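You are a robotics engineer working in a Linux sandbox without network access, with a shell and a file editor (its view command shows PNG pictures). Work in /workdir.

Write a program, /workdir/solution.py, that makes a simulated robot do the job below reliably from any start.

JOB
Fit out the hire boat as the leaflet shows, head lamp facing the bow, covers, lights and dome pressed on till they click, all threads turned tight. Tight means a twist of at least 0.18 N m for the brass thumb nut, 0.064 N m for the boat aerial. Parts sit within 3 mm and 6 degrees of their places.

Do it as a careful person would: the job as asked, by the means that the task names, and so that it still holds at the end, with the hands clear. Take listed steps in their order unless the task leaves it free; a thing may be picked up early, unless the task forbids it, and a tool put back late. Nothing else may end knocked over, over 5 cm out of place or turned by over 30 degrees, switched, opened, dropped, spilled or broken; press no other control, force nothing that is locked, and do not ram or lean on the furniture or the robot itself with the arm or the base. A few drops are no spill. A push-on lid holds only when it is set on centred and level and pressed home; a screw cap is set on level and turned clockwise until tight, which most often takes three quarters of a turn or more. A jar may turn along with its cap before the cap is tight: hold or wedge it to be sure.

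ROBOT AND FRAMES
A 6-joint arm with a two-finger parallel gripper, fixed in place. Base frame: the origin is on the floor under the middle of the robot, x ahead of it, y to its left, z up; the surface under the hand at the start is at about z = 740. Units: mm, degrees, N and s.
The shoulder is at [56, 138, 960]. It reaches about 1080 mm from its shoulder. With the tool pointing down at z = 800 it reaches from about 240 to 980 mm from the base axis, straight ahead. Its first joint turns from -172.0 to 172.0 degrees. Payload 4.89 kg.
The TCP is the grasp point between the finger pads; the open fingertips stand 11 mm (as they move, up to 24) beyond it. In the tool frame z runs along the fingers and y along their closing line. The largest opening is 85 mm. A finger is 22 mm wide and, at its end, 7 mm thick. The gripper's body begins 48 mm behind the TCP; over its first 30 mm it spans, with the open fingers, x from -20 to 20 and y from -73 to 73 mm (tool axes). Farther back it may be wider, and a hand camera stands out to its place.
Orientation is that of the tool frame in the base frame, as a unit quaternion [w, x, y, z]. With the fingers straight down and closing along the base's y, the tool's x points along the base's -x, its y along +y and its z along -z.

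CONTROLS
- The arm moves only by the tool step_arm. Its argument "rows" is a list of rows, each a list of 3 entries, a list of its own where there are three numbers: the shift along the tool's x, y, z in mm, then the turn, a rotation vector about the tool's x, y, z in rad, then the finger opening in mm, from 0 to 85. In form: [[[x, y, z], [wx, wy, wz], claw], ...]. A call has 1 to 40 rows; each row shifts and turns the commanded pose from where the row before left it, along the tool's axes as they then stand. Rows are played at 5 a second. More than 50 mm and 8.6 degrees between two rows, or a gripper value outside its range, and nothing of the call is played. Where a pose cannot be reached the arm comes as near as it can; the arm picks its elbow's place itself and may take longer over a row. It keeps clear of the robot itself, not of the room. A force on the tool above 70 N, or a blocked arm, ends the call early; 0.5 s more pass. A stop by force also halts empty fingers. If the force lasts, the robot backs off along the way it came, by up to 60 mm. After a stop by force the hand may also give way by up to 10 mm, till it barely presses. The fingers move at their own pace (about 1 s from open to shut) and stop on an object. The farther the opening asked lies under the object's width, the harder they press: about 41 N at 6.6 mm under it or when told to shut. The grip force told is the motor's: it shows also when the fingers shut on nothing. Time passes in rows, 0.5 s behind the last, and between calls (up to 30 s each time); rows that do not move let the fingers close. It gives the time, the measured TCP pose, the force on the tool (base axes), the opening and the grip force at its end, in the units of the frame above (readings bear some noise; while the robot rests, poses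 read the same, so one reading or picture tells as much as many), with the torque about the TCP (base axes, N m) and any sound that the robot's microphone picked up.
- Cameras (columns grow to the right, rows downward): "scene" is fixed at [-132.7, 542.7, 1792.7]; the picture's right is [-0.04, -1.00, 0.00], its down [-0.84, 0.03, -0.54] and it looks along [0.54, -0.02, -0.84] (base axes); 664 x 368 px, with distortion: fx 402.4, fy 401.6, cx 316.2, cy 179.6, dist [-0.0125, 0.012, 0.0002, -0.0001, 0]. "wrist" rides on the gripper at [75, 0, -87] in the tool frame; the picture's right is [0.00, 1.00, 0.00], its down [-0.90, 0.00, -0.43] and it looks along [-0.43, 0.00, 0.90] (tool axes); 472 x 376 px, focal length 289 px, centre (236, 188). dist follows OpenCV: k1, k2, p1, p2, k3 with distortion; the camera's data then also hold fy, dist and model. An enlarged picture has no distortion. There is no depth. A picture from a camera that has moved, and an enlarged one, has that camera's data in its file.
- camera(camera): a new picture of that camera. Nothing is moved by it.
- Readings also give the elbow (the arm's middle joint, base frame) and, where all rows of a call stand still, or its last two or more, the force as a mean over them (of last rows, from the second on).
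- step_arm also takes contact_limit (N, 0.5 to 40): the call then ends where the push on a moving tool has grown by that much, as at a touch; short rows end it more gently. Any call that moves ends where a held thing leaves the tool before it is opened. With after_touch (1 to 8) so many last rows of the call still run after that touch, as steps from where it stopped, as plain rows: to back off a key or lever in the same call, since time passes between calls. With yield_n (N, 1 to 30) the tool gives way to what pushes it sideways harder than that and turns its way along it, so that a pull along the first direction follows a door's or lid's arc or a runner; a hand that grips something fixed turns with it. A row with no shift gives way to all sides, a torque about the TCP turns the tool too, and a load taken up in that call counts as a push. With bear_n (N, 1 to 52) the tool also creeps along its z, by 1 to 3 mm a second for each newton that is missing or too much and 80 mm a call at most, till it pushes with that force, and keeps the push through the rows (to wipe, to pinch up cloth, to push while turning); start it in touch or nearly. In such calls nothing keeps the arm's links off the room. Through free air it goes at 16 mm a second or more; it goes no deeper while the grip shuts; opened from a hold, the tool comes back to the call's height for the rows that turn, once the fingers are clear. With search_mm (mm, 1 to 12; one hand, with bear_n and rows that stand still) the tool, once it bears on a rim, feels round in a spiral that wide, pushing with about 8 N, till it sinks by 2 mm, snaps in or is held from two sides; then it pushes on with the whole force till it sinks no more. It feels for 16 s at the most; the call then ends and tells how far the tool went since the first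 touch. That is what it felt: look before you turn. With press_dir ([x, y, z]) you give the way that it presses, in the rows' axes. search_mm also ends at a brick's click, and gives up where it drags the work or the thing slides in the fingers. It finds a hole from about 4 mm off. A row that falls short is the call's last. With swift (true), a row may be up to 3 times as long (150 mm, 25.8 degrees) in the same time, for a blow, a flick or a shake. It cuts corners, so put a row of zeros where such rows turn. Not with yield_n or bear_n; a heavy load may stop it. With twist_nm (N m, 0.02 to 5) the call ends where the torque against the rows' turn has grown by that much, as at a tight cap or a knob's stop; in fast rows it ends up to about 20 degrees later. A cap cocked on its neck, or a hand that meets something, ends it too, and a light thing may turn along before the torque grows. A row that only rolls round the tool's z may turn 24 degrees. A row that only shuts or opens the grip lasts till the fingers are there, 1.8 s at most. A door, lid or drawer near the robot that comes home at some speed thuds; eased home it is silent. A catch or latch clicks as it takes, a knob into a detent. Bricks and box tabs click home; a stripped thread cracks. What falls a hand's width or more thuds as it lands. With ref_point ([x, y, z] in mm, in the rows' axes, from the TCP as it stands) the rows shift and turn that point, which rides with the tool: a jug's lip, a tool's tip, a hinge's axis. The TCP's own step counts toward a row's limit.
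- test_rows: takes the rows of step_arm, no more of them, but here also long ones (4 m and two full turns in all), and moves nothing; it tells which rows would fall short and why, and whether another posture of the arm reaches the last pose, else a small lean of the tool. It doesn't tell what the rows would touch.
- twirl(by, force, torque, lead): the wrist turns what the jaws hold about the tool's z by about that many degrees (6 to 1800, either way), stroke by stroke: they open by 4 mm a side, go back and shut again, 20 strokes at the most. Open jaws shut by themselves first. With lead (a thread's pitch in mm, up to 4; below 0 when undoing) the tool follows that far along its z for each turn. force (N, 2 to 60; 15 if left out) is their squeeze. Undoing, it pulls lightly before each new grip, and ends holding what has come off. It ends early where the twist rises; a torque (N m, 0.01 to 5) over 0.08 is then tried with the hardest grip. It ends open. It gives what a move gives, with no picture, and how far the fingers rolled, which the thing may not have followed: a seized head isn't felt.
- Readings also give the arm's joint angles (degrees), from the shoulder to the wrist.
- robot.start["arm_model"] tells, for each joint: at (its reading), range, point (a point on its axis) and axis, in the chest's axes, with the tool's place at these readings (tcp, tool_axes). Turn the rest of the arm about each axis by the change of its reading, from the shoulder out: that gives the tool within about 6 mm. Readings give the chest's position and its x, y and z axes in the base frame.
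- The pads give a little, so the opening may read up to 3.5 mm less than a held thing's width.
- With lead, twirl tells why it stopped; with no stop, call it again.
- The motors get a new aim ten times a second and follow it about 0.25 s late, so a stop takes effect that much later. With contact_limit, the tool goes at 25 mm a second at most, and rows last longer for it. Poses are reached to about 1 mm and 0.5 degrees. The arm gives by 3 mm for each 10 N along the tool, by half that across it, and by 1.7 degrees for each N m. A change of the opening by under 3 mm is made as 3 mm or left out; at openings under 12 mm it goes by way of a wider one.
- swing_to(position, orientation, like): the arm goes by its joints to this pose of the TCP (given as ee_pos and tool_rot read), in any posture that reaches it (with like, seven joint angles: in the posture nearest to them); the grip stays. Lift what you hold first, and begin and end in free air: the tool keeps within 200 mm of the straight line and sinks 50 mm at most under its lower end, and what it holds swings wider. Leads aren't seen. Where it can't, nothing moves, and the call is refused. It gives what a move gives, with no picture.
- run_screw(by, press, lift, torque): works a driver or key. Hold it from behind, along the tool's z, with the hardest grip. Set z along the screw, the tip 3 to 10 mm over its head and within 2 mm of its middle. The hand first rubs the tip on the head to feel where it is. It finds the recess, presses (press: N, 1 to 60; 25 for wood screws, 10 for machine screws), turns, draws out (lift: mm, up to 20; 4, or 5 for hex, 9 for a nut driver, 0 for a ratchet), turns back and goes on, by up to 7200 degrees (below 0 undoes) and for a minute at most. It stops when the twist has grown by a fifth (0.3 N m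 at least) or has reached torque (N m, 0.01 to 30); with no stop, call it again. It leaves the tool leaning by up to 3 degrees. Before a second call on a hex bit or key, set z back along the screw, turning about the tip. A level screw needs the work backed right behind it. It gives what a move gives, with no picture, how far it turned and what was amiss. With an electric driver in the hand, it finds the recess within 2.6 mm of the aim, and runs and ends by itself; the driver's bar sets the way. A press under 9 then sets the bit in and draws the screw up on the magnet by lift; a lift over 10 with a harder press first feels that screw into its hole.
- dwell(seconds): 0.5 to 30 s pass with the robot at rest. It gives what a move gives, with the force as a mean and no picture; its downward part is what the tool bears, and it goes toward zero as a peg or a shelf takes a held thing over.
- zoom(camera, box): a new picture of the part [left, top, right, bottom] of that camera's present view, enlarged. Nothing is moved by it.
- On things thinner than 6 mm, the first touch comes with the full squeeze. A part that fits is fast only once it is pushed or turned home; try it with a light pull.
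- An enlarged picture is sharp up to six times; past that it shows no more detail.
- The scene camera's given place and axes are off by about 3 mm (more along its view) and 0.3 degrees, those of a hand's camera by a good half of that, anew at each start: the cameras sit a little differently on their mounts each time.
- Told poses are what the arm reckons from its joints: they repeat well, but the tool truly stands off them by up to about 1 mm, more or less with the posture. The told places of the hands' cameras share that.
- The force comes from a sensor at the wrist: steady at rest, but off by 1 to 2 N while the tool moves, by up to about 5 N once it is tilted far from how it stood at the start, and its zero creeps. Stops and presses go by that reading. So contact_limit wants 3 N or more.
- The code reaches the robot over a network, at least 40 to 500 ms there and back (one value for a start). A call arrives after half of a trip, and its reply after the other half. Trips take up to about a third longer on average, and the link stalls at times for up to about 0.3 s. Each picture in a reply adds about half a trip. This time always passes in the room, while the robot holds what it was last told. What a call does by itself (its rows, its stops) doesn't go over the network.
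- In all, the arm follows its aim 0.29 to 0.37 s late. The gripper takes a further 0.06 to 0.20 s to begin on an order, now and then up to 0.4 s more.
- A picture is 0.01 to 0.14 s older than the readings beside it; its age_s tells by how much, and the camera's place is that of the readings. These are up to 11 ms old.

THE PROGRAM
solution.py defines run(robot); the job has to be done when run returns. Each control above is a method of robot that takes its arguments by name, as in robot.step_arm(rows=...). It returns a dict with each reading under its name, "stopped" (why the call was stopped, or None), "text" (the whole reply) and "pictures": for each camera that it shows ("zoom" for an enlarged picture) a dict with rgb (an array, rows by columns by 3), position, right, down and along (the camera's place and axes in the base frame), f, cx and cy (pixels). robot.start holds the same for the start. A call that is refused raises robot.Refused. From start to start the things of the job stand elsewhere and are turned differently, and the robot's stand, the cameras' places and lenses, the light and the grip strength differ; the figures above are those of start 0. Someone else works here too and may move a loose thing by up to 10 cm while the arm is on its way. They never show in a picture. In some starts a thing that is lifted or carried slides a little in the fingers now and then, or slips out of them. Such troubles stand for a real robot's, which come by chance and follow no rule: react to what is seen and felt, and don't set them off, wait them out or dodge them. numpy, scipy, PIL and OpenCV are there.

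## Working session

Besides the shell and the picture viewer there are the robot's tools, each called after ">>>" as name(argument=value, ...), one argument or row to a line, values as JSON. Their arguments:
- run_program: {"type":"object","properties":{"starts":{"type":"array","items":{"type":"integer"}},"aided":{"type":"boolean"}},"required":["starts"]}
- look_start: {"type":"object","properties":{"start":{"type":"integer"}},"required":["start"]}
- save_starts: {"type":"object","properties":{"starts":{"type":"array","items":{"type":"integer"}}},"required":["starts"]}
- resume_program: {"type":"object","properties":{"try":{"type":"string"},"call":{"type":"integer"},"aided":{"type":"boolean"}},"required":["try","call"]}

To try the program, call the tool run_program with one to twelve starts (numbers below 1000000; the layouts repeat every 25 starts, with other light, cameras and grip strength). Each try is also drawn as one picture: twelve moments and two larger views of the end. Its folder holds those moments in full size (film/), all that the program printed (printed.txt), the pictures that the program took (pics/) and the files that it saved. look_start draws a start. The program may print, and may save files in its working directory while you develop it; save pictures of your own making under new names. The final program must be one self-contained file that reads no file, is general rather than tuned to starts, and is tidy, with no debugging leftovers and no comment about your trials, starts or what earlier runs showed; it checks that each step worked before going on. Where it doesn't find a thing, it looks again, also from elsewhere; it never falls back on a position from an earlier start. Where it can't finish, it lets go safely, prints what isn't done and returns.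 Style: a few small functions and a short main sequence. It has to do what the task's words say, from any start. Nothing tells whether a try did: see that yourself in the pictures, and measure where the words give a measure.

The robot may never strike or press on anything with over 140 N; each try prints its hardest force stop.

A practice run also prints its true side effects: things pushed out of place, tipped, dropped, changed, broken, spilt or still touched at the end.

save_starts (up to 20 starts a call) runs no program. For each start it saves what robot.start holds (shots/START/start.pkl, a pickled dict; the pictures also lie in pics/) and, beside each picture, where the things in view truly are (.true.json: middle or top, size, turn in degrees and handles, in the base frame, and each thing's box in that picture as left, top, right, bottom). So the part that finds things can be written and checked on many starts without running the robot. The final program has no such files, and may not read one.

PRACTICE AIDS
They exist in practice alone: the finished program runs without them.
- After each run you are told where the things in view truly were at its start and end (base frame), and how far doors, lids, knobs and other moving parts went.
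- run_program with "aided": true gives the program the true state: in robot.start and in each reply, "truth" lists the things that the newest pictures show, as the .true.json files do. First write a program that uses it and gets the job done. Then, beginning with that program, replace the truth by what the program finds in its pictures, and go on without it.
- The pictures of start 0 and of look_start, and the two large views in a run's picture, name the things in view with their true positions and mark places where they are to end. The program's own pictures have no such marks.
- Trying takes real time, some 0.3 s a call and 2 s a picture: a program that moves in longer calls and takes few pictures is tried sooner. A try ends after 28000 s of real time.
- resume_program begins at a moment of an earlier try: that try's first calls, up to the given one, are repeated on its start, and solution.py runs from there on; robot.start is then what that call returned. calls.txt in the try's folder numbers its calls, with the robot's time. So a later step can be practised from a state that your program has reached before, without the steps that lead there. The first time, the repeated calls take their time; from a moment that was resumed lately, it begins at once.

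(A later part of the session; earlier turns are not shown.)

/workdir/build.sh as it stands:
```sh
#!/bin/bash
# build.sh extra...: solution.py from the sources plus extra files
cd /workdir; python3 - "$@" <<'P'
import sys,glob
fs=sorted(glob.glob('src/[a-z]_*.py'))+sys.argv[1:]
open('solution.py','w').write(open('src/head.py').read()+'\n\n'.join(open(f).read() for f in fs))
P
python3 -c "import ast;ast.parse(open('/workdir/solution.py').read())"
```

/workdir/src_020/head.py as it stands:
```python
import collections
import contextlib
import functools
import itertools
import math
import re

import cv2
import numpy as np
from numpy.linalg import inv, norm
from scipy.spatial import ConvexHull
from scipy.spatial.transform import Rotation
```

```bash
cd /workdir; ./build.sh; wc solution.py; sed -n 1,430p solution.py
```

```text
 1800 11850 89614 solution.py
import collections
import contextlib
import copy
import functools
import itertools
import math
import operator
import re

import cv2
import numpy as np
from numpy.linalg import inv, norm
from scipy.spatial import ConvexHull
from scipy.spatial.transform import Rotation


# ---------------------------------------------------------------- geometry

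FAR = 25.0
SCORE = operator.itemgetter(0)


def pose(rotation=np.eye(3), position=(0, 0, 0)):
    T = np.eye(4)
    T[:3, :3], T[:3, 3] = rotation, position
    return T


def shift(x, y, z):
    return pose(position=(x, y, z))


def turn(axis, degrees):
    i, j = {"x": (1, 2), "y": (2, 0), "z": (0, 1)}[axis]
    c, s = math.cos(math.radians(degrees)), math.sin(math.radians(degrees))
    T = np.eye(4)
    T[i, i], T[i, j], T[j, i], T[j, j] = c, -s, s, c
    return T


def nudge(d):
    """Pose from a shift in mm and a rotation vector in degrees."""
    return pose(cv2.Rodrigues(np.radians(np.array(d[3:], float)))[0], d[:3])


def between(A, B):
    """The nudge that leads from pose A to pose B, in A's axes."""
    D = inv(A) @ B
    return np.r_[D[:3, 3], Rotation.from_matrix(D[:3, :3]).as_rotvec(degrees=True)]


def about(point, rotation):
    return shift(*point) @ rotation @ shift(*-np.asarray(point))


def moved(T, points):
    return np.asarray(points, float) @ T[:3, :3].T + T[:3, 3]


def heading(vector):
    return math.degrees(math.atan2(vector[1], vector[0]))


def wrap(degrees):
    return (degrees + 180) % 360 - 180


def rect(x, y, length, width, z):
    return np.array([(x + i * length / 2, y + j * width / 2, z) for i, j in ((1, 1), (-1, 1), (-1, -1), (1, -1))])


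def ring(x, y, radius, z, sides=36):
    a = (np.arange(sides) + 0.5) * 2 * np.pi / sides
    return np.c_[x + radius * np.cos(a), y + radius * np.sin(a), np.full(sides, z)]


def box(x, y, length, width, z0, z1):
    return np.r_[rect(x, y, length, width, z0), rect(x, y, length, width, z1)]


def lathe(x, y, *profile, sides=36):
    return np.vstack([ring(x, y, radius, z, sides) for radius, z in profile])


def within(points, low, high):
    return points[((points > low) & (points < high)).all(1)]


class Solid:
    """The convex hull of some points."""

    def __init__(self, points):
        self.corners = np.asarray(points, float)
        self.hull = ConvexHull(self.corners)
        self.planes = np.unique(self.hull.equations.round(5), axis=0)
        self.low, self.high = self.corners.min(0), self.corners.max(0)
        self.middle = (self.low + self.high) / 2
        self.radius = norm(self.corners - self.middle, axis=1).max()

    def heights(self, points):
        return points @ self.planes[:, :3].T + self.planes[:, 3]

    def edges(self):
        """Rows of both ends and the normals of the two faces that meet there."""
        normals = self.hull.equations[:, :3]
        return [(*self.corners[np.delete(self.hull.simplices[i], k)], normals[i], normals[j])
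                for i, neighbours in enumerate(self.hull.neighbors) for k, j in enumerate(neighbours)
                if j > i and normals[i] @ normals[j] < 0.9999]


class Shape:
    """A union of convex solids with flat marks on it, and points along all its edges."""

    def __init__(self, solids, marks=(), spacing=1.5):
        self.solids = [Solid(points) for points in solids]
        self.corners = np.vstack(solids)
        self.low, self.high = self.corners.min(0), self.corners.max(0)
        self.middle = (self.low + self.high) / 2
        self.radius = norm(self.corners - self.middle, axis=1).max()
        edges = [edge for solid in self.solids for edge in solid.edges()]
        for loop in marks:
            normal = np.cross(loop[1] - loop[0], loop[2] - loop[1])
            edges += [(a, b, normal / norm(normal), normal / norm(normal)) for a, b in zip(loop, np.roll(loop, -1, 0))]
        a, b, left, right = np.array(edges).transpose(1, 0, 2)
        length = norm(b - a, axis=1)
        count = np.maximum(1, np.round(length / spacing)).astype(int)
        edge = np.repeat(np.arange(len(a)), count)
        along = np.concatenate([(np.arange(n) + 0.5) / n for n in count])
        self.points = a[edge] + (b - a)[edge] * along[:, None]
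        self.tangents, self.left, self.right = ((b - a) / length[:, None])[edge], left[edge], right[edge]
        bend = (self.left * self.right).sum(1)
        self.sharp = (bend < 0.6) | (bend > 0.99999)
        self.sparse = self.points[np.unique(np.round(self.points / 3), axis=0, return_index=True)[1]]

    def skin(self, count):
        """Points spread evenly over the outer surface, their normals, and the area that each stands for."""
        faces = np.vstack([solid.corners[solid.hull.simplices] for solid in self.solids])
        normals = np.vstack([solid.hull.equations[:, :3] for solid in self.solids])
        area = norm(np.cross(faces[:, 1] - faces[:, 0], faces[:, 2] - faces[:, 0]), axis=1)
        face = np.searchsorted(np.cumsum(area), (np.arange(count) + 0.5) / count * area.sum())
        a, b = (np.arange(1, count + 1) * ratio % 1 for ratio in (0.754878, 0.56984))
        a, b = np.where(a + b > 1, (1 - a, 1 - b), (a, b))
        points = np.einsum("kn,nkj->nj", [1 - a - b, a, b], faces[face])
        outer = np.all([solid.heights(points + 0.2 * normals[face]).max(1) > 0 for solid in self.solids], 0)
        return points[outer], normals[face][outer], area.sum() / 2 / count

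    def blocks(self, points, eye, margin=0.0):
        """Which of the points are hidden from the eye by this shape, grown by the margin."""
        hidden = np.zeros(len(points), bool)
        rays = points - eye
        rays = rays / norm(rays, axis=1)[:, None]
        for solid in self.solids:
            sight = solid.middle - eye
            near = np.flatnonzero(~hidden & (sight @ sight - (rays @ sight) ** 2 < (solid.radius + abs(margin)) ** 2))
            if len(near):
                heights = solid.heights(points[near]) - margin
                rate = solid.heights(eye) - margin - heights + 1e-9
                cross = -heights / rate
                hidden[near] = np.where(rate < 0, cross, 0).max(1) < np.where(rate > 0, cross, 1).min(1)
        return hidden

    def distance(self, points):
        """How near the nearest of the points comes (FAR at the most, below 0 inside)."""
        points, nearest = within(points, self.low - FAR, self.high + FAR), FAR
        for solid in self.solids if len(points) else ():
            near = within(points, solid.low - FAR, solid.high + FAR)
            if len(near):
                nearest = min(nearest, solid.heights(near).max(1).min())
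        return nearest

    def edges_seen(self, eye):
        """Points and tangents of the outline, creases and marks as seen from the eye."""
        rays = eye - self.points
        left, right = (rays * self.left).sum(1) > 0, (rays * self.right).sum(1) > 0
        chosen = np.flatnonzero((left != right) | (left & self.sharp))
        if len(self.solids) > 1:
            chosen = chosen[~self.blocks(self.points[chosen], eye, -0.2)]
        return self.points[chosen], self.tangents[chosen]


def bottom(shape, T):
    return moved(T, shape.corners)[:, 2].min()


def gap(a, A, b, B):
    """The clearance between shape a at pose A and shape b at pose B."""
    if norm(moved(A, a.middle) - moved(B, b.middle)) > a.radius + b.radius + FAR:
        return FAR
    D = inv(B) @ A
    return min(b.distance(moved(D, a.sparse)), a.distance(moved(inv(D), b.sparse)))


# ---------------------------------------------------------------- the kit

BENCH, DECK = 740.6, 85.0
PORT = [(-225, 105), (125, 105), (159.5, 96.1), (190.2, 75.8), (212.3, 47.2), (225, 15.8)]
OUTLINE = np.array([(x, side * y, 0) for x, y in PORT for side in (1, -1)])


def peg(x, y, radius, z0, z1, chamfer):
    return lathe(x, y, (radius, z0), (radius, z1 - chamfer), (radius - chamfer, z1), sides=24)


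def prism(outline, z0, z1):
    return np.r_[outline + (0, 0, z0), outline + (0, 0, z1)]


FITTINGS = [*(peg(x, 0, 3, -1, 90, 1.2) for x in (55, -115)),
            *(peg(-178, y, 19.1, -1, 8, 1.5) for y in (-68, 68)),
            *(peg(90, y, 4.6, -1, 11, 1.3) for y in (-72, 72)),
            np.r_[box(178, 0, 11.8, 11.8, -1, 10.2), rect(178, 0, 8.8, 8.8, 11.7)],
            peg(-207, 0, 3, -1, 14, 1.2)]
HULL_TOP = Shape([prism(OUTLINE, -0.3, 0), *FITTINGS],
                 [*(rect(-30, y, 128.4, 48.4, 0) for y in (-69, 69)),
                  *(rect(x, 0, 71.2, 37.2, 0) for x in (8, -68)),
                  rect(-147, 0, 37.2, 27.2, 0), rect(83, 0, 27.2, 37.2, 0),
                  *(ring(90, y, 16, 0) for y in (-72, 72))], spacing=2.5)
PONTOON = np.r_[rect(-52, 68, 346, 36, -DECK), box(-45, 68, 360, 66, -66, -35),
                rect(162, 62, 2, 28, -63), rect(195, 55, 2, 10, -35)]
HULL = Shape([prism(OUTLINE, -20, 0), prism(OUTLINE * (1.018, 1.03, 1), -36, -12), PONTOON, PONTOON * (1, -1, 1),
              *(box(-228, y, 18, 40, -DECK, -40) for y in (-68, 68)), *FITTINGS], spacing=4)
LEAN = shift(0, 0, 5) @ turn("x", 60)
LEAFLET = Shape([np.r_[moved(LEAN, rect(0, 153, 426, 306, 0)), rect(0, 100, 426, 204, 0)]], spacing=4)
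TOPPLED = [turn("y", 90), turn("x", 90), turn("x", 180), turn("y", -90), turn("x", -90)]

# Bounds of log(red / green), log(blue / green) and log(brightness).
COLOURS = {"wood": ((0.12, -0.44, 0), (0.3, -0.18, 9)), "olive": ((-0.2, -0.48, 0), (0.05, -0.17, 9)),
           "light": ((-0.09, -0.19, 4.55), (0.15, 0.14, 9)), "dark": ((-0.09, -0.18, 0), (0.16, 0.12, 5.1)),
           "metal": ((-0.09, -0.19, 0), (0.16, 0.14, 9)), "brass": ((0.06, -3, 0), (0.46, -0.47, 9)),
           "yellow": ((0.06, -4, 0), (0.48, -0.7, 9)), "orange": ((0.42, -3, 0), (1, -0.38, 9)),
           "red": ((0.5, -0.38, 0), (3, 0.2, 9)), "purple": ((0.14, 0.08, 0), (0.9, 2, 9)),
           "blue": ((-2, 0.14, 0), (0.04, 2, 9)), "green": ((-3, -2, 0), (-0.22, 0, 9)),
           "gilt": ((0, -0.6, 0), (0.22, -0.18, 9)), "any": ((-9, -9, 0), (9, 9, 9))}


class Kind:
    """A sort of thing: its shape (z up and x forward when mounted), colours, symmetry and grips.

    inlays are further colours, each with the region that has it. period is the turn about z after
    which the thing looks the same, 0 for a round one. holds are the places to grip it,
    best first. bulk is the room that the thing takes, where that isn't its shape.
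    """

    def __init__(self, name, shape, colour, inlays=(), period=180, holds=(), rest=np.eye(4), bulk=None):
        self.name, self.shape, self.colour, self.period = name, shape, colour, period
        self.holds, self.rest, self.bulk = holds, rest, bulk or shape
        self.skin, self.normals, self.patch = shape.skin(500)
        self.paint = np.full(len(self.skin), colour, object)
        for inlay, region in inlays:
            self.paint[Solid(region).heights(self.skin).max(1) < 0] = inlay

    def resting(self, rotation):
        """The pose in which it lies flat on z = 0, turned about so, with its middle over the origin."""
        planes = Solid(moved(rotation, self.shape.corners - self.shape.middle)).planes
        *normal, depth = min(planes[planes[:, 2] < -0.5], key=lambda plane: plane[3] / plane[2])
        flat = pose(Rotation.align_vectors([(0, 0, -1)], [normal])[0].as_matrix()) @ rotation
        return shift(0, 0, -depth) @ flat @ shift(*-self.shape.middle)

    def steady(self, rotation):
        length, width, height = np.ptp(moved(rotation, self.shape.corners), axis=0)
        return height < 2.7 * min(length, width)

    def landings(self):
        """The poses in which it may come to rest after a fall."""
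        rotations = TOPPLED[:3:2] if self.period == 0 else TOPPLED[:3] if self.period == 180 else TOPPLED
        return [self.resting(rotation) for rotation in [np.eye(4), *filter(self.steady, rotations)]]


def hold(x, y, z, width, bearing=0, slope=0):
    """A frame at that point whose y is the fingers' closing line, at that bearing and slope, and the width there."""
    return shift(x, y, z) @ turn("z", bearing) @ turn("x", slope), width


def end_holds(y, height):
    """Holds from foot to top near a side, for a part that lies on the other side."""
    return [hold(0, side * y, height / 2, height, slope=90) for side in (1, -1)]


def block(length, width, height, chamfer):
    return np.r_[rect(0, 0, length - 2 * chamfer, width - 2 * chamfer, 0), box(0, 0, length, width, chamfer, height)]


def side_light(colour):
    band = lathe(0, 0, (11.65, 0), (11.65, 4.2), sides=24)
    body = lathe(0, 0, (11.5, 4.2), (11.45, 19.4), (10.4, 24.5), (7.35, 28), (4, 29), sides=24)
    return Kind(colour + " light", Shape([band, body], [ring(0, 0, 4.65, 0)[::-1]]), colour,
                [("dark", box(0, 0, 30, 30, 0.1, 4.3))], 0, [hold(0, 0, 16, 23)], turn("y", 90))


BOAT = Kind("hull", HULL_TOP, "olive", period=360, bulk=HULL)
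CARD = Kind("leaflet", Shape([moved(LEAN, box(0, 153, 426, 306, -1, 0)), box(0, 105, 426, 198, 0, 1)],
                             [moved(LEAN, rect(0, 153, 412, 294, 0))], 4), "light", period=360)
PACK = Kind("power pack", Shape([block(69.7, 35.8, 46, 2)], [rect(0, 0, 50.4, 26.4, 46)]),
            "blue", [("light", box(0, 0, 50.4, 26.4, 45, 47))], 180,
            [*(hold(x, 0, 37, 36) for x in (0, -18, 18)), hold(0, 0, 37, 70, 90), hold(0, 0, 23, 70, 90),
             hold(0, 0, 23, 36), *end_holds(9, 46)])
CONTROLLER = Kind("speed controller", Shape([block(26, 36, 33.6, 2), box(0, 0, 23.7, 32, 33, 40.3)]), "purple", (), 180,
                  [*(hold(0, 0, z, *across) for z in (32, 20) for across in ((36, 0), (26, 90))), *end_holds(5, 40.3)])
RECEIVER = Kind("radio receiver", Shape([block(35.7, 25.8, 40, 2)], [rect(0, 0, 26, 18.7, 40)]),
                "orange", [("dark", box(0, 0, 26, 18.7, 39, 41))], 180,
                [*(hold(0, 0, z, *across) for z in (33, 20) for across in ((26, 0), (36, 90))), *end_holds(4, 40)])
MOTOR = Kind("drive motor",
             Shape([lathe(0, 0, (13, 0), (14.05, 1), (14.05, 39.7)), lathe(0, 0, (14.05, 15.8), (14.05, 31.8)),
                    lathe(0, 0, (13.4, 39.7), (13.3, 44.5)), lathe(0, 0, (3.6, 44), (3.6, 47.7), sides=24)]),
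             "metal", [("any", box(0, 0, 30, 30, -1, 1)), ("gilt", box(0, 0, 30, 30, 15.6, 32)),
                       ("dark", box(0, 0, 30, 30, 39.7, 45))], 0, [hold(0, 0, z, 28) for z in (42, 26)])
COVER = Kind("motor cover",
             Shape([lathe(0, 0, (22.9, 0), (22.9, 37.5)), lathe(0, 0, (22.4, 37.5), (19, 39), (10, 40))],
                   [ring(0, 0, 19.5, 0)[::-1]]),
             "metal", [("light", box(0, 0, 50, 50, 37.6, 41))], 0, [hold(0, 0, z, 46) for z in (26, 16)])
COWL = Kind("cowl",
            Shape([np.r_[box(5, 0, 300, 54, 0, 9), rect(-5.5, 0, 279, 54, 32)], peg(-126, 0, 4.6, 31, 42, 1.3)],
                  [ring(x, 0, 4.1, 32) for x in (85, -85)], 2),
            "dark", (), 360, [hold(x, 0, 19, 54) for x in (-10, -25, 10)])
HANDLE = Kind("handle",
              Shape([box(0, 0, 196, 23.8, 32, 42), *(lathe(x, 0, (10.7, 0), (10.7, 33), sides=24) for x in (-85, 85))],
                    [rect(0, 0, 100, 23.8, 42), *(ring(x, 0, 4.4, 42) for x in (-85, 85))]),
              "dark", [("metal", box(x, 0, 50, 30, -1, 43)) for x in (-75, 75)], 180,
              [*(hold(x, 0, 37, 24) for x in (-10, -25, 15)), *(hold(x, 0, 10.5, 21.4, 90) for x in (-85, 85)),
               hold(0, 0, 37, 10, slope=90)])
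NUT = Kind("thumb nut", Shape([lathe(0, 0, (14.4, 4.6), (14.4, 17)), lathe(0, 0, (8, 0), (8, 5))],
                              [ring(0, 0, 3.25, 17), ring(0, 0, 3.6, 0)[::-1]]),
           "brass", (), 0, [hold(0, 0, z, 29.3) for z in (16, 9)])
AERIAL = Kind("aerial", Shape([lathe(0, 0, (12.1, 0), (11.9, 16), (9.2, 20.7), sides=24),
                               lathe(0, 0, (9.2, 20), (8.9, 69), (3.6, 82), sides=24),
                               lathe(0, 0, (3.6, 80), (3.2, 147), sides=12),
                               lathe(0, 0, (3.2, 146), (4.4, 150), (4.4, 153), (2.4, 155), sides=12)]),
              "dark", [("any", box(0, 0, 30, 30, -1, 20.5))], 0, [hold(0, 0, 112, 8), hold(0, 0, 45, 18)])
HOPPER = Kind("hopper",
              Shape([np.r_[rect(0, 0, 122, 44, 0), rect(0, 0, 129.4, 49.4, 55)]], [rect(0, 0, 124.4, 44.4, 55)]),
              "yellow", (), 180, [*(hold(0, 23 * n, 47, 2.9, 0, -2.8 * n) for n in (-1, 1)), hold(0, 0, 47, 49.4),
                                  *(hold(63 * n, 0, 47, 2.9, 90, 3.7 * n) for n in (-1, 1)), *end_holds(20, 55),
                                  *(hold(x, 0, z, 44 + z / 10) for x in (-52, 52) for z in (45, 10))],
              bulk=Shape([*(np.r_[rect(0, 20.8 * n, 122, 2.5, 0), rect(0, 23.5 * n, 129.4, 2.5, 55)] for n in (-1, 1)),
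                          *(np.r_[rect(59.8 * n, 0, 2.5, 44, 0), rect(63.5 * n, 0, 2.5, 49.4, 55)] for n in (-1, 1)),
                          box(0, 0, 122, 44, 0, 2.5)]))
LENSES = [moved(shift(0, y, 17.5) @ turn("y", 90), lathe(0, 0, (8.9, 14), (8.9, 15.7), sides=24)) for y in (-10, 10)]
LAMP = Kind("head lamp", Shape([box(0, 0, 29.5, 41.7, 0, 29.8), *LENSES], [rect(0, 0, 12.9, 12.9, 0)[::-1]]), "light",
            [("any", box(15, 0, 3, 38, 8, 27)), *(("brass", box(15.7, y, 1, 12, 11.5, 23.5)) for y in (-10, 10)),
             ("metal", box(0, 0, 13, 13, -1, 1))], 360,
            [hold(0, 0, 21, 42), hold(0, 0, 13, 42), hold(0, 0, 17, 31, 90), *end_holds(8, 30)])
GREEN, RED = side_light("green"), side_light("red")
DOME = Kind("dome", Shape([lathe(0, 0, (18.05, 0), (18.05, 15), (16, 19), (11, 21.6), (4, 22.3))],
                          [ring(0, 0, 4.7, 0)[::-1]]),
            "light", (), 0, [hold(0, 0, z, 36) for z in (15, 8)])

# The leaflet's steps: the part, its seat on the hull, how far above the seat it first engages,
# how far above it it may come to bear before it is fixed, and how it is fixed.
Step = collections.namedtuple("Step", "kind seat entry slack click twist", defaults=(3, False, 0))
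STEPS = [Step(PACK, (8, 0, -22), 22), Step(PACK, (-68, 0, -22), 22),
         Step(CONTROLLER, (83, 0, -16), 16), Step(RECEIVER, (-147, 0, -16), 16),
         Step(MOTOR, (-178, 68, -16), 24), Step(MOTOR, (-178, -68, -16), 24),
         Step(COVER, (-178, 68, 0), 32, 4.5, click=True), Step(COVER, (-178, -68, 0), 32, 4.5, click=True),
         Step(COWL, (-30, 0, 0), 90, 4), Step(HANDLE, (-30, 0, 32.5), 58, 5.5),
         Step(NUT, (55, 0, 74.5), 16, 9.5, twist=0.18), Step(NUT, (-115, 0, 74.5), 16, 9.5, twist=0.18),
         Step(AERIAL, (-207, 0, 0), 14, 8.5, twist=0.064),
         Step(HOPPER, (-30, 69, -25), 25), Step(HOPPER, (-30, -69, -25), 25),
         Step(LAMP, (178, 0, 0), 12, 4.5, click=True),
         Step(GREEN, (90, -72, 0), 11, 9, click=True), Step(RED, (90, 72, 0), 11, 9, click=True),
         Step(DOME, (-156, 0, 32.5), 10, 9, click=True)]


# ---------------------------------------------------------------- the robot's body

DOWN = turn("y", 180)
SHOULDER = np.array([60, 0, 960])
CAMERA = shift(75.1, 0, -87.9) @ turn("y", -25.47) @ turn("z", 90)
JOINT_RANGE = np.array([(-107, 150), (-90, 108), (10, 145), (-62, 268), (-165, 144), (-173, 173)])
FOREARM = Shape([lathe(0, 7, (84, -76), (84, 76), (68, 392), sides=10),
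                 moved(shift(0, 0, 392) @ turn("x", -90), lathe(0, 0, (68, -80), (68, 195), sides=10))], spacing=10)
WRIST = Shape([moved(turn("y", 90), lathe(0, 0, (60, -72), (60, 150), sides=10))], spacing=10)


def fingertip(opening):
    """How far the fingertips stand beyond the TCP."""
    return math.sqrt(57.5 ** 2 - (opening / 2 - 5.5) ** 2) - 33


@functools.lru_cache(None)
def jaws(opening):
    """The fingers, their links and the palm in the tool frame, at an opening in whole mm."""
    tip, half = fingertip(opening), opening / 2
    elbow = 64 + 0.13 * opening
    finger = np.r_[rect(0, half + 3.7, 22, 7.4, tip), box(0, half + 7.5, 22, 15, tip - 38, tip - 11)]
    links = np.r_[rect(0, half + 9, 24, 18, tip - 38), box(0, half + 16, 40, 32, tip - 60, tip - 47),
                  box(0, elbow / 2 + 5, 40, elbow - 10, -100, -70)]
    return Shape([finger, finger * (1, -1, 1), links, links * (1, -1, 1), box(0, 0, 40, 84, -105, -48)], spacing=5)


@functools.lru_cache(None)
def hand(opening):
    """The whole gripper with its camera."""
    return Shape([*(solid.corners for solid in jaws(opening).solids),
                  lathe(0, 0, (40, -300), (40, -100), (28, -75), sides=10), box(-42, 0, 26, 32, -125, -78),
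                  np.r_[moved(CAMERA, box(0, 0, 30, 28, -28, -6)), box(38, 0, 2, 20, -122, -108)]], spacing=5)


def stretch(place):
    """How far out the place lies from the axis that the arm turns about."""
    return norm(place[:2] - SHOULDER[:2])


def arm_frames(q):
    """Poses of forearm, wrist and tool at the joint angles."""
    forearm = shift(*SHOULDER) @ turn("z", q[0]) @ turn("y", q[1]) @ shift(0, 0, 425) @ turn("y", q[2])
    wrist = forearm @ shift(0, 134, 392) @ turn("y", -q[3])
    return forearm, wrist, wrist @ shift(100, 0, 0) @ turn("x", 90 - q[4]) @ DOWN @ shift(0, 0, 242) @ turn("z", q[5])


def joints_for(tool, slack=0):
    """Elbow-up joint angles for a tool pose, or None where it is out of reach."""
    centre = tool[:3, 3] - 242 * tool[:3, 2] - SHOULDER
    if norm(centre[:2]) < 200:
        return None
    base = heading(centre) - math.degrees(math.asin(134 / norm(centre[:2])))
    (x, _, z), axis = moved(turn("z", -base), [centre, tool[:3, 2]])
    pitch = math.atan2(-axis[0], -axis[2])
    x, z = x - 100 * math.cos(pitch), z + 100 * math.sin(pitch)
    cosine = (x * x + z * z - 425 ** 2 - 392 ** 2) / (2 * 425 * 392)
    if abs(cosine) > 1:
        return None
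    elbow = math.acos(cosine)
    shoulder = math.atan2(x, z) - math.atan2(392 * math.sin(elbow), 425 + 392 * cosine)
    q = np.r_[base, np.degrees([shoulder, elbow, shoulder + elbow - pitch, math.acos(np.clip(axis[1], -1, 1))]), 0]
    q[5] = heading(arm_frames(q)[2][:3, :3].T @ tool[:3, 0])
    return q if np.all((q > JOINT_RANGE[:, 0] - slack) & (q < JOINT_RANGE[:, 1] + slack)) else None


# ---------------------------------------------------------------- pictures
```

```bash
cd /workdir; sed -n 430,890p solution.py
```

```text
PLAY = 2.0
HALO = np.array([step for step in itertools.product((-0.5, 0, 0.5), repeat=3) if any(step)])


class View:
    """One picture and the camera's pose; the hand's camera has the jaws in front of it, at that opening.

    Given a pose of the tool, it stands for a picture that is yet to be taken from there.
    """

    def __init__(self, picture, correction=np.eye(4), opening=None, tool=None):
        axes = np.array([picture[k] for k in ("right", "down", "along")]).T
        self.told = pose(Rotation.from_matrix(axes).as_matrix(), picture["position"]) if tool is None else tool @ CAMERA
        self.tool, self.camera = self.told @ inv(CAMERA), self.told @ correction
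        self.eye = self.camera[:3, 3]
        self.focal, self.centre = picture["f"], np.array([picture["cx"], picture["cy"]]) - 0.5
        self.rgb = np.asarray(picture["rgb"], np.float32)
        self.size = np.array(self.rgb.shape[1::-1])
        self.smooth = cv2.GaussianBlur(np.sqrt(self.rgb + 10) * 20, (0, 0), 0.9)
        self.screens = [] if opening is None else [(jaws(round(opening)), self.tool)]
        self.margin, self.colours = 0.7, {}

    def tints(self):
        """Each pixel's values as COLOURS bounds them, with the cast taken out by the bench's wood."""
        red, green, blue = np.log(cv2.GaussianBlur(self.rgb, (0, 0), 0.6) + 8).transpose(2, 0, 1)
        tints = np.dstack([red - green, blue - green, np.maximum(np.maximum(red, green), blue)])
        wood = within(tints[::4, ::4].reshape(-1, 3), (0.09, -0.48, 4.3), (0.35, -0.16, 9))
        if len(wood) > 500:
            tints[..., :2] -= np.median(wood[:, :2], 0) - np.float32((0.2, -0.3))
        return tints

    def colour(self, name):
        """For each pixel, how well it has that colour (0 to 1)."""
        if name not in self.colours:
            low, high = np.float32(COLOURS[name])
            margin = np.minimum(self.tints - low, high - self.tints) / np.float32((0.06, 0.08, 0.4))
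            self.colours[name] = np.clip(margin.min(2) + 0.5, 0, 1)
        return self.colours[name]

    def lines(self):
        """For eight directions, how clear an edge runs that way at each pixel (0 to 1)."""
        dx, dy = (cv2.Sobel(self.smooth, cv2.CV_32F, *order, scale=0.25) for order in ((1, 0), (0, 1)))
        xx, yy, xy = (dx * dx).sum(2), (dy * dy).sum(2), (dx * dy).sum(2)
        return [np.clip(((yy - xx) * math.cos(a) - 2 * xy * math.sin(a)) / (xx + yy + 200), 0, 1) ** 2
                for a in np.arange(8) * math.pi / 4]

    def index(self, pixels):
        """Row and column of the picture's nearest pixel, for each of them."""
        return tuple(np.clip(pixels[..., k] + 0.5, 0, self.size[k] - 1).astype(int) for k in (1, 0))

    def project(self, points):
        local = (np.asarray(points, float) - self.eye) @ self.camera[:3, :3]
        return local[..., :2] / np.maximum(local[..., 2:], 1) * self.focal + self.centre

    def on_plane(self, pixels, z):
        pixels = np.asarray(pixels, float)
        local = np.concatenate([(pixels - self.centre) / self.focal, np.ones_like(pixels[..., :1])], -1)
        rays = local @ self.camera[:3, :3].T
        return self.eye + rays * (z - self.eye[2]) / np.minimum(rays[..., 2:], -1e-3)

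    def shows(self, points, others):
        """Which of the points lie in the picture with nothing known in front of them."""
        pixels = self.project(points)
        seen = ((pixels > 3) & (pixels < self.size - 4)).all(1)
        for shape, T in [*self.screens, *others]:
            if seen.any():
                back = inv(T)
                seen[seen] = ~shape.blocks(moved(back, points[seen]), moved(back, self.eye), self.margin)
        return seen

    def edges(self, shape, T, others, most=500):
        """The shape's visible edge points, their pixels, the normals there and the mm per pixel."""
        points, tangents = shape.edges_seen(moved(inv(T), self.eye))
        seen = np.flatnonzero(self.shows(moved(T, points), others))
        seen = seen[::len(seen) // most + 1]
        points, tangents = points[seen], tangents[seen]
        pixels = self.project(moved(T, points))
        along = self.project(moved(T, points + 0.1 * tangents)) - pixels
        normals = along[:, ::-1] * (-1, 1) / (norm(along, axis=1)[:, None] + 1e-9)
        return points, pixels, normals, (moved(T, points) - self.eye) @ self.camera[:3, 2] / self.focal

    def steps(self, pixels, normals, reach):
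        """Offsets along the normals, and how clear a step in colour lies at each (0 to 1)."""
        offsets = np.arange(-math.ceil(reach) - 1.5, math.ceil(reach) + 1.6, 0.5)
        grid = (pixels[:, None] + normals[:, None] * offsets[:, None]).astype(np.float32)
        profile = cv2.remap(self.smooth, grid[..., 0], grid[..., 1], cv2.INTER_CUBIC, borderMode=cv2.BORDER_REPLICATE)
        slope = ((profile[:, 4:] - profile[:, :-4]) ** 2).sum(2)
        peaks = slope[:, 1:-1] * ((slope[:, 1:-1] >= slope[:, 2:]) & (slope[:, 1:-1] > slope[:, :-2]))
        return offsets[3:-3], peaks / (peaks + 120)


def fit(shape, views, place, spread, reaches, others=()):
    """The parameters x with which place(x, view) lays the shape's edges on the pictures' edges.

    spread gives each parameter's uncertainty beforehand, reaches the search widths in mm.
    """
    x, prior = np.zeros(len(spread)), np.diag(1 / np.square(spread))
    for reach in reaches:
        found = []
        for view in views:
            points, pixels, normals, scale = view.edges(shape, place(x, view), others)
            if len(points) >= 8:
                slopes = [((view.project(moved(place(x + d, view), points)) - pixels) * normals).sum(1) / 0.01
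                          for d in np.eye(len(x)) * 0.01]
                span = np.clip(reach / np.median(scale), 2.5, 45)
                found.append((np.array(slopes).T, span, *view.steps(pixels, normals, span)))
        step = np.zeros(len(x))
        for share in (0.55, 0.4, 0.3, 0.22) if found else ():
            stiffness, pull = prior.copy(), -prior @ x
            for slopes, span, offsets, strength in found:
                width = max(span * share, 0.7)
                votes = strength * np.exp(-0.5 * ((offsets - (slopes @ step)[:, None]) / width) ** 2)
                weight = min(1, 80 / len(votes)) / width ** 2 / (votes.sum(1) + 0.3)
                stiffness += slopes.T @ (slopes * (weight * votes.sum(1))[:, None])
                pull += slopes.T @ (weight * (votes @ offsets))
            step = np.linalg.solve(stiffness, pull)
        x += step
    return x


def borne(shape, T, view, others=(), most=500, play=0):
    """For each of the shape's visible edge points, how well the picture bears it out (0 to 1).

    The picture may be shifted by up to play mm for it, since the arm's own errors differ from view to view.
    """
    _, pixels, normals, scale = view.edges(shape, T, others, most)
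    if len(pixels) < 8:
        return np.zeros(1)
    width, play = max(1.2, 0.6 / np.median(scale)), play / np.median(scale)
    offsets, strength = view.steps(pixels, normals, width + play + 0.5)
    strength = cv2.dilate(strength, np.ones((1, 2 * int(2 * width) + 1)))
    shifts = np.vstack([(0, 0), *(ring(0, 0, play * k / 3, 0, 6 * k)[:, :2] for k in (1, 2, 3))])
    scores = strength[np.arange(len(pixels)), np.round(2 * (shifts @ normals.T - offsets[0])).astype(int)]
    return scores[scores.sum(1).argmax()]


def support(shape, T, view, others=(), play=0):
    return borne(shape, T, view, others, 500, play).mean()


def spill(kind, T, view):
    """How much of the thing's main colour lies in a band just outside its outline (0 to 1)."""
    covered = np.zeros(view.size[::-1], np.uint8)
    for solid in kind.bulk.solids:
        cv2.fillConvexPoly(covered, cv2.convexHull(view.project(moved(T, solid.corners)).round().astype(np.int32)), 1)
    width = max(2, round(max(1.5, kind.shape.radius / 40) * view.focal / norm(moved(T, kind.shape.middle) - view.eye)))
    near, far = (cv2.dilate(covered, np.ones((2 * n + 1,) * 2)) for n in (width // 2, 2 * width))
    return cv2.mean(view.colour(kind.colour), far - near)[0]


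def tinted(kind, T, view, others):
    """For each skin point, how squarely it faces the camera, whether it shows, and how well its colour agrees."""
    points = moved(T, kind.skin)
    rays, pixels = view.eye - points, view.index(view.project(points))
    facing = np.maximum((rays * (kind.normals @ T[:3, :3].T)).sum(1) / norm(rays, axis=1), 0)
    agreement = sum(view.colour(name)[pixels] * (kind.paint == name) for name in set(kind.paint))
    return facing, view.shows(points, others), agreement


def likeness(kind, T, views, others=()):
    """How well the pictures show such a thing at that pose (0 to 1), and the best share of it in view."""
    total = weights = best = 0
    for view in views:
        facing, shown, agreement = tinted(kind, T, view, others)
        share = facing ** 2 @ shown / (facing @ facing)
        if share > 0.15:
            colours = np.average(agreement, weights=facing ** 2 * shown)
            total += share ** 2 * support(kind.shape, T, view, others, PLAY) * colours * (1 - spill(kind, T, view))
            weights, best = weights + share ** 2, max(best, share)
    return total / max(weights, 0.3), best


def evidence(kind, T, views, others):
    """How much more of the edges and colours speaks for that pose than against it."""
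    total = 0
    for view in views:
        facing, shown, agreement = tinted(kind, T, view, others)
        total += (borne(kind.shape, T, view, others, 5000, PLAY) - 0.4).sum()
        total += (facing * shown * (kind.paint != "any")) @ (agreement - 0.5) * kind.patch / 10
    return total


def uncovered(view, z, others):
    """The pixels in which nothing known hides the plane at height z."""
    pixels = np.stack(np.meshgrid(*(np.arange(1.5, n, 4) for n in view.size)), -1)
    seen = view.shows(view.on_plane(pixels.reshape(-1, 2), z), others).reshape(pixels.shape[:2])
    return cv2.resize(seen.astype(np.float32), view.size, interpolation=cv2.INTER_NEAREST)


def hint(kind, T, spots, view, free, lines):
    """For the thing at pose T moved to each of the spots, how well edges, colours and surround agree."""
    def sample(points):
        pixels = view.project(spots[:, None] + points)
        return pixels, view.index(pixels), free[view.index(pixels)] * ((pixels > 0) & (pixels < view.size)).all(2)

    def mean(values, seen):
        return (values * seen).mean(1) / (0.7 * seen.mean(1) + 0.3)
    rim, tangents = kind.shape.edges_seen(moved(inv(T), (0, 0, 5000)))
    pixels, index, seen = sample(moved(T, rim[::len(rim) // 40 + 1]))
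    way = tangents[::len(rim) // 40 + 1] @ T[:3, :3].T @ view.camera[:3, :3]
    way = way[:, :2] - (pixels - view.centre) / view.focal * way[:, 2:]
    edges = mean(lines[(np.round(np.arctan2(way[..., 1], way[..., 0]) * 8 / np.pi).astype(int) % 8, *index)], seen)
    upper = np.flatnonzero((kind.paint != "any") & ((kind.normals @ T[2, :3] > 0.3) | (kind.paint == kind.colour)))
    upper = upper[::len(upper) // 30 + 1]
    _, index, seen = sample(moved(T, kind.skin[upper]))
    colours = mean(sum(view.colour(name)[index] * (kind.paint[upper] == name) for name in set(kind.paint)), seen)
    halo = moved(T, kind.shape.middle + (kind.shape.high - kind.shape.low + 20) * HALO)
    _, index, seen = sample(halo[abs(halo[:, 2] - moved(T, kind.shape.middle)[2]) < 1])
    return edges * colours * np.minimum(3 - 3 * mean(view.colour(kind.colour)[index], seen), 1)


def guesses(kind, rest, view, area, size, free, count):
    """Poses in the area (a frame on the plane it rests on) that colours and edges hint at, best first."""
    width, length = sorted(np.ptp(moved(rest, kind.shape.corners)[:, :2], axis=0))
    step = max(2.5, length / 40)
    spots = moved(area, np.stack(np.meshgrid(*(np.arange(-n / 2, n / 2, step) for n in size), [0]), -1).reshape(-1, 3))
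    pixel = (view.on_plane(view.centre, area[2, 3]) - view.eye) @ view.camera[:3, 2] / view.focal
    nearby = cv2.blur(view.colour(kind.colour) * free, (max(3, round(width / pixel)),) * 2)
    pixels = view.project(spots + moved(rest, kind.skin[kind.paint == kind.colour].mean(0)))
    spots = spots[((pixels > 0) & (pixels < view.size)).all(1) & (nearby[view.index(pixels)] > 0.14)]
    if not len(spots):
        return []
    lines = np.array([cv2.dilate(line, np.ones((max(2, round(step / pixel)),) * 2)) for line in view.lines])
    yaws = np.arange(0, max(kind.period if rest[2, 2] > 0.9 else 360, 1), math.degrees(2.4 * step / length))
    scores = np.array([hint(kind, turn("z", yaw) @ rest, spots, view, free, lines) for yaw in yaws])
    best, found = scores.max(0), []
    while len(found) < count and best.max() > 0.06:
        k = best.argmax()
        found.append(shift(*spots[k]) @ turn("z", yaws[scores[:, k].argmax()]) @ rest)
        best[norm(spots - spots[k], axis=1) < max(15, 0.5 * width)] = 0
    return found


def settle(kind, T, views, others=(), reaches=(8, 5, 3)):
    """The pose, slid and turned on the plane that the thing rests on, that fits the pictures best."""
    centre = moved(T, kind.shape.middle)
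    round_ = kind.period == 0 and abs(T[2, 2]) > 0.9

    def place(x, _=None):
        return shift(x[0], x[1], 0) @ about(centre, turn("z", 0 if round_ else x[2])) @ T
    return place(fit(kind.shape, views, place, (20, 20, 30), reaches, others))


def match(kind, T, views, others, bias=0):
    """The likeness and pose of the thing settled near T, or turned round where that is better by the bias."""
    centre, reach = moved(T, kind.shape.middle), max(5, kind.shape.radius / 10)
    ways = range(0, 360, 90 if kind.shape.radius < 25 else 180) if kind.period == 360 or abs(T[2, 2]) < 0.9 else [0]
    poses = [settle(kind, about(centre, turn("z", way)) @ T, views, others, reach * np.array((1.3, 1, 0.7, 0.4)))
             for way in ways]
    scores = [likeness(kind, T, views, others)[0] - bias * bool(way) for T, way in zip(poses, ways)]
    return max(scores), poses[np.argmax(scores)]


def propped(kind, flats, views, others):
    """The best of the poses in which the thing lies flat, or a leaning one where that fits clearly better."""
    def fitted(start):
        def place(x, _=None):
            return start @ about(kind.shape.middle, nudge(x))
        spread = (6, 6, 6, 15, 15, 15 if kind.period else 0.01)
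        return place(fit(kind.shape, views, place, spread, (8, 6, 4, 3, 2), others))

    def best(poses):
        return max(((evidence(kind, T, views, others), T) for T in poses), key=SCORE)
    least, flat = best(flats)
    if likeness(kind, flat, views, others)[0] > 0.6:
        return flat
    tilts = [about(kind.shape.middle, turn(axis, angle))
             for axis in ("xyz" if kind.period else "xy") for angle in (-20, 20)]
    score, leaning = best(fitted(T @ tilt) for T in flats for tilt in (np.eye(4), *tilts))
    return leaning if score > least + 0.25 * abs(least) else flat


def lie_of(kind, views, area, others):
    """The pose in which a fallen thing lies near the middle of the area, told from close pictures of it."""
    def best(poses):
        reaches = max(5, kind.shape.radius / 10) * np.array((1.2, 0.7, 0.4))
        settled = (settle(kind, T, views, others, reaches) for T in poses)
        return max(settled, key=lambda T: evidence(kind, T, views, others), default=None)
    found = []
    for view in views:
        free = uncovered(view, area[2, 3] + 2, others)
        for rest in kind.landings():
            found += [T for T in guesses(kind, rest, view, area, (kind.shape.radius + 60,) * 2, free, 1)
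                      if not any(abs(between(T, other)).max() < 6 for other in found)]
    if not found:
        return None
    first = best(found)
    middle = shift(*moved(first, kind.shape.middle)[:2], area[2, 3])
    bearing = heading(first[:2, np.argmax(norm(first[:2, :3], axis=0))])
    ways = [(rest, (0,) if kind.period == 0 and abs(rest[2, 2]) > 0.9 else (0, 90, 180, 270))
            for rest in kind.landings()]
    turned = [best([middle @ turn("z", bearing + yaw) @ rest for yaw in yaws]) for rest, yaws in ways]
    return propped(kind, [first, *turned], views, others)


# ---------------------------------------------------------------- moving

class Trouble(Exception):
    """A step did not work out; it may be tried again."""


class Arm:
    """The robot's calls, with its latest readings."""

    def __init__(self, robot):
        self.robot, self.opening, self.correction, self.clicked = robot, 85, np.eye(4), False
        self.held = self.hold = self.in_hand = self.taken_at = None
        self.note(robot.start)
        self.lens = robot.camera(camera="wrist")["pictures"]["wrist"]

    def note(self, reply):
        """Take in a reply's readings; returns why the call was stopped, or None."""
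        self.tool = pose(Rotation.from_quat(reply["tool_rot"], scalar_first=True).as_matrix(), reply["ee_pos"])
        self.joints, self.width, self.moving = np.delete(reply["joint angles"], 2), reply["gripper_width"], True
        self.clicked |= bool(re.search("heard:.*(snap|click)", reply.get("text", "")))
        if self.held and ("left the tool" in (reply.get("stopped") or "") or self.width < 0.45 * self.hold.width):
            self.held.last_seen, self.held = np.r_[self.tool[:2, 3], BENCH + 10], None
            raise Trouble("it slipped out of the fingers")
        return reply.get("stopped")

    def load(self):
        return [(self.held.shape, self.in_hand)] if self.held else []

    def follow(self, poses, pace=48, **options):
        """Go through the poses, by pace mm a row at the most; returns why the arm was stopped, or None."""
        rows, last = [], self.tool
        for target in poses:
            d = between(last, target)
            count = max(1, math.ceil(max(norm(d[:3]) / pace, norm(d[3:]) / 8.4)))
            for k in range(count):
                step = between(nudge(d * k / count), nudge(d * (k + 1) / count))
                rows.append([step[:3].tolist(), np.radians(step[3:]).tolist(), float(self.opening)])
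            last = target
        stops = (self.note(self.robot.step_arm(rows=rows[k:k + 40], **options)) for k in range(0, len(rows), 40))
        return next(filter(None, stops), None)

    def grip(self, opening):
        self.opening = float(np.clip(opening, 0, 85))
        self.follow([self.tool] * 2)

    def bear(self, force, **options):
        """Push straight down with that force."""
        self.follow([self.tool] * 5, bear_n=force, press_dir=(-self.tool[2, :3]).tolist(), **options)

    def rest(self):
        if self.moving:
            self.note(self.robot.dwell(seconds=0.5))
        self.moving = False

    def look(self, at=None, size=0):
        """A wrist picture, enlarged around a ball of that radius at that point if one is given."""
        self.rest()
        if at is not None:
            lens = self.lens
            full = np.array(np.shape(lens["rgb"])[1::-1])
            local = moved(inv(self.tool @ CAMERA @ self.correction), at)
            half = full / 2 * np.clip(size * lens["f"] / max(local[2], 1) / (full.min() / 2), 1 / 6, 1)
            if half[0] < 0.4 * full[0]:
                centre = np.clip(local[:2] / local[2] * lens["f"] + (lens["cx"], lens["cy"]), half, full - half)
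                part = np.r_[centre - half, centre + half].round().astype(int).tolist()
                return View(self.robot.zoom(camera="wrist", box=part)["pictures"]["zoom"], self.correction, self.width)
        return View(self.robot.camera(camera="wrist")["pictures"]["wrist"], self.correction, self.width)


def clearance(world, q, opening, load=(), ignore=()):
    """How far arm, hand and load stay from the bench and all known things at the joint angles."""
    forearm, wrist, tool = arm_frames(q)
    bodies = [(hand(round(opening)), tool), (WRIST, wrist), (FOREARM, forearm)]
    nearest = min((bottom(*body) - BENCH) * weight for body, weight in zip(bodies, (2, 1, 1)))
    bodies += [(shape, tool @ T) for shape, T in load]
    return min([nearest, FAR] + [gap(*body, *thing) for body in bodies for thing in world.bodies(ignore)])


def joint_path(stops):
    """Joint angles from stop to stop, each a row's length or less from the one before."""
    path = []
    for a, b in zip(stops, stops[1:]):
        tools = [arm_frames(a + (b - a) * s)[2] for s in np.linspace(0, 1, 9)]
        steps = [between(A, B) for A, B in zip(tools, tools[1:])]
        count = math.ceil(8 * max(max(norm(d[:3]) / 45, norm(d[3:]) / 8) for d in steps) - 0.01)
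        path += [a + (b - a) * (k + 1) / count for k in range(count)]
    return path


def ascent(q, bodies, height):
    """Joint angles from q straight up till the bodies on the tool are above the height, drawn in as reach needs."""
    tool, stops = arm_frames(q)[2], [q]
    rise = height - min(bottom(shape, tool @ T) for shape, T in bodies)
    inward = SHOULDER[:2] - tool[:2, 3]
    for z in np.linspace(0, rise, math.ceil(max(rise, 0) / 43) + 1)[1:]:
        options = (joints_for(shift(*inward * share, z) @ tool, 3) for share in np.arange(0, 0.5, 0.02))
        stops += itertools.islice((option for option in options if option is not None), 1)
    return stops


def route(arm, world, goal):
    """Joint angles of a free way to the goal, or None. It passes high over all things, but a load is kept low."""
    def room(q):
        return min(clearance(world, q, opening, load) for opening in openings)

    def free(q, needed):
        """Whether there is the room needed; close to the ends, as much as there is at them will do."""
        place = arm_frames(q)[2][:2, 3]
        return room(q) > min(needed, *(slack - 2 + max(0, norm(place - end) - 30) / 5 for slack, end in ends))
    start, load, openings = arm.joints, arm.load(), {round(arm.width), round(arm.width if arm.held else arm.opening)}
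    bodies = [*((hand(opening), np.eye(4)) for opening in openings), *load]
    ends = [(room(q), arm_frames(q)[2][:2, 3]) for q in (start, goal)]
    near = norm(arm_frames(goal)[2][:3, 3] - arm.tool[:3, 3]) < 120
    levels = (0,) * bool(near) + (80, 130, 197) * bool(load)
    lows = [(16, *heights) for heights in sorted(itertools.product(levels, levels), key=sum)]
    for needed, *heights in lows + [(needed, height, height) for needed in (16, 5) for height in (197, 260, 340)]:
        up, down = (ascent(q, bodies, BENCH + height) for q, height in zip((start, goal), heights))
        if min(heights) >= 197 or all(room(q) > 18 for q in [up[-1], *joint_path([up[-1], down[-1]])]):
            path = joint_path(up + down[::-1])
            if all(free(q, needed) for a, b in zip([start] + path, path) for q in ((a + b) / 2, b)):
                return path
    return None


def travel(arm, world, tool):
    goal = joints_for(tool, 2)
    path = None if goal is None else route(arm, world, goal)
    if path is None:
        raise Trouble("no free way")
    stopped = arm.follow([arm_frames(q)[2] for q in path], pace=25 if arm.held else 48)
    if stopped or abs(between(arm.tool, tool)).max() > 5:
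        raise Trouble("stopped on the way")


def go_look(arm, world, target, distance, lean=0, side=None):
    """Bring the camera to see the target from about that distance, lean from the vertical and bearing."""
    costs, tools = [], []
    for tilt, bearing, scale in itertools.product(range(0, 61, 12), range(0, 360, 15), (1, 0.8)):
        camera = shift(*target) @ turn("z", bearing) @ turn("x", 180 + tilt) @ shift(0, 0, -distance * scale)
        tool, off = camera @ turn("x", -8) @ inv(CAMERA), 0 if side is None else abs(wrap(bearing - side))
        q = joints_for(tool)
        if q is not None and off < 50 and tool[2, 3] > target[2] + 90:
            costs.append(abs(tilt - lean) + off / 3 + 0.06 * abs(q - arm.joints).max() + 60 * (1 - scale))
            tools.append(tool)
    eyes = np.reshape([(tool @ CAMERA)[:3, 3] for tool in tools], (-1, 3))
    hidden = np.any([shape.blocks(moved(inv(T), eyes), moved(inv(T), target)) for shape, T in world.bodies()], 0)
    for k in np.argsort(costs + 100 * hidden):
        q = joints_for(tools[k])
        if clearance(world, q, arm.width, arm.load()) > 20 and route(arm, world, q):
            return travel(arm, world, tools[k])
    raise Trouble("no place to look from")


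# ---------------------------------------------------------------- finding things

STAND = Shape([lathe(*SHOULDER[:2], (120, 700), (120, 1000), sides=12)], spacing=12)
WALL = Shape([box(0, 30, 1600, 60, 0, 700)], spacing=30)


class Thing:
    """A part: loose at a pose (None while that isn't known), or mounted at a seat in the hull's frame.

    It is vouched for when a close look found it just where a glance had missed it.
```

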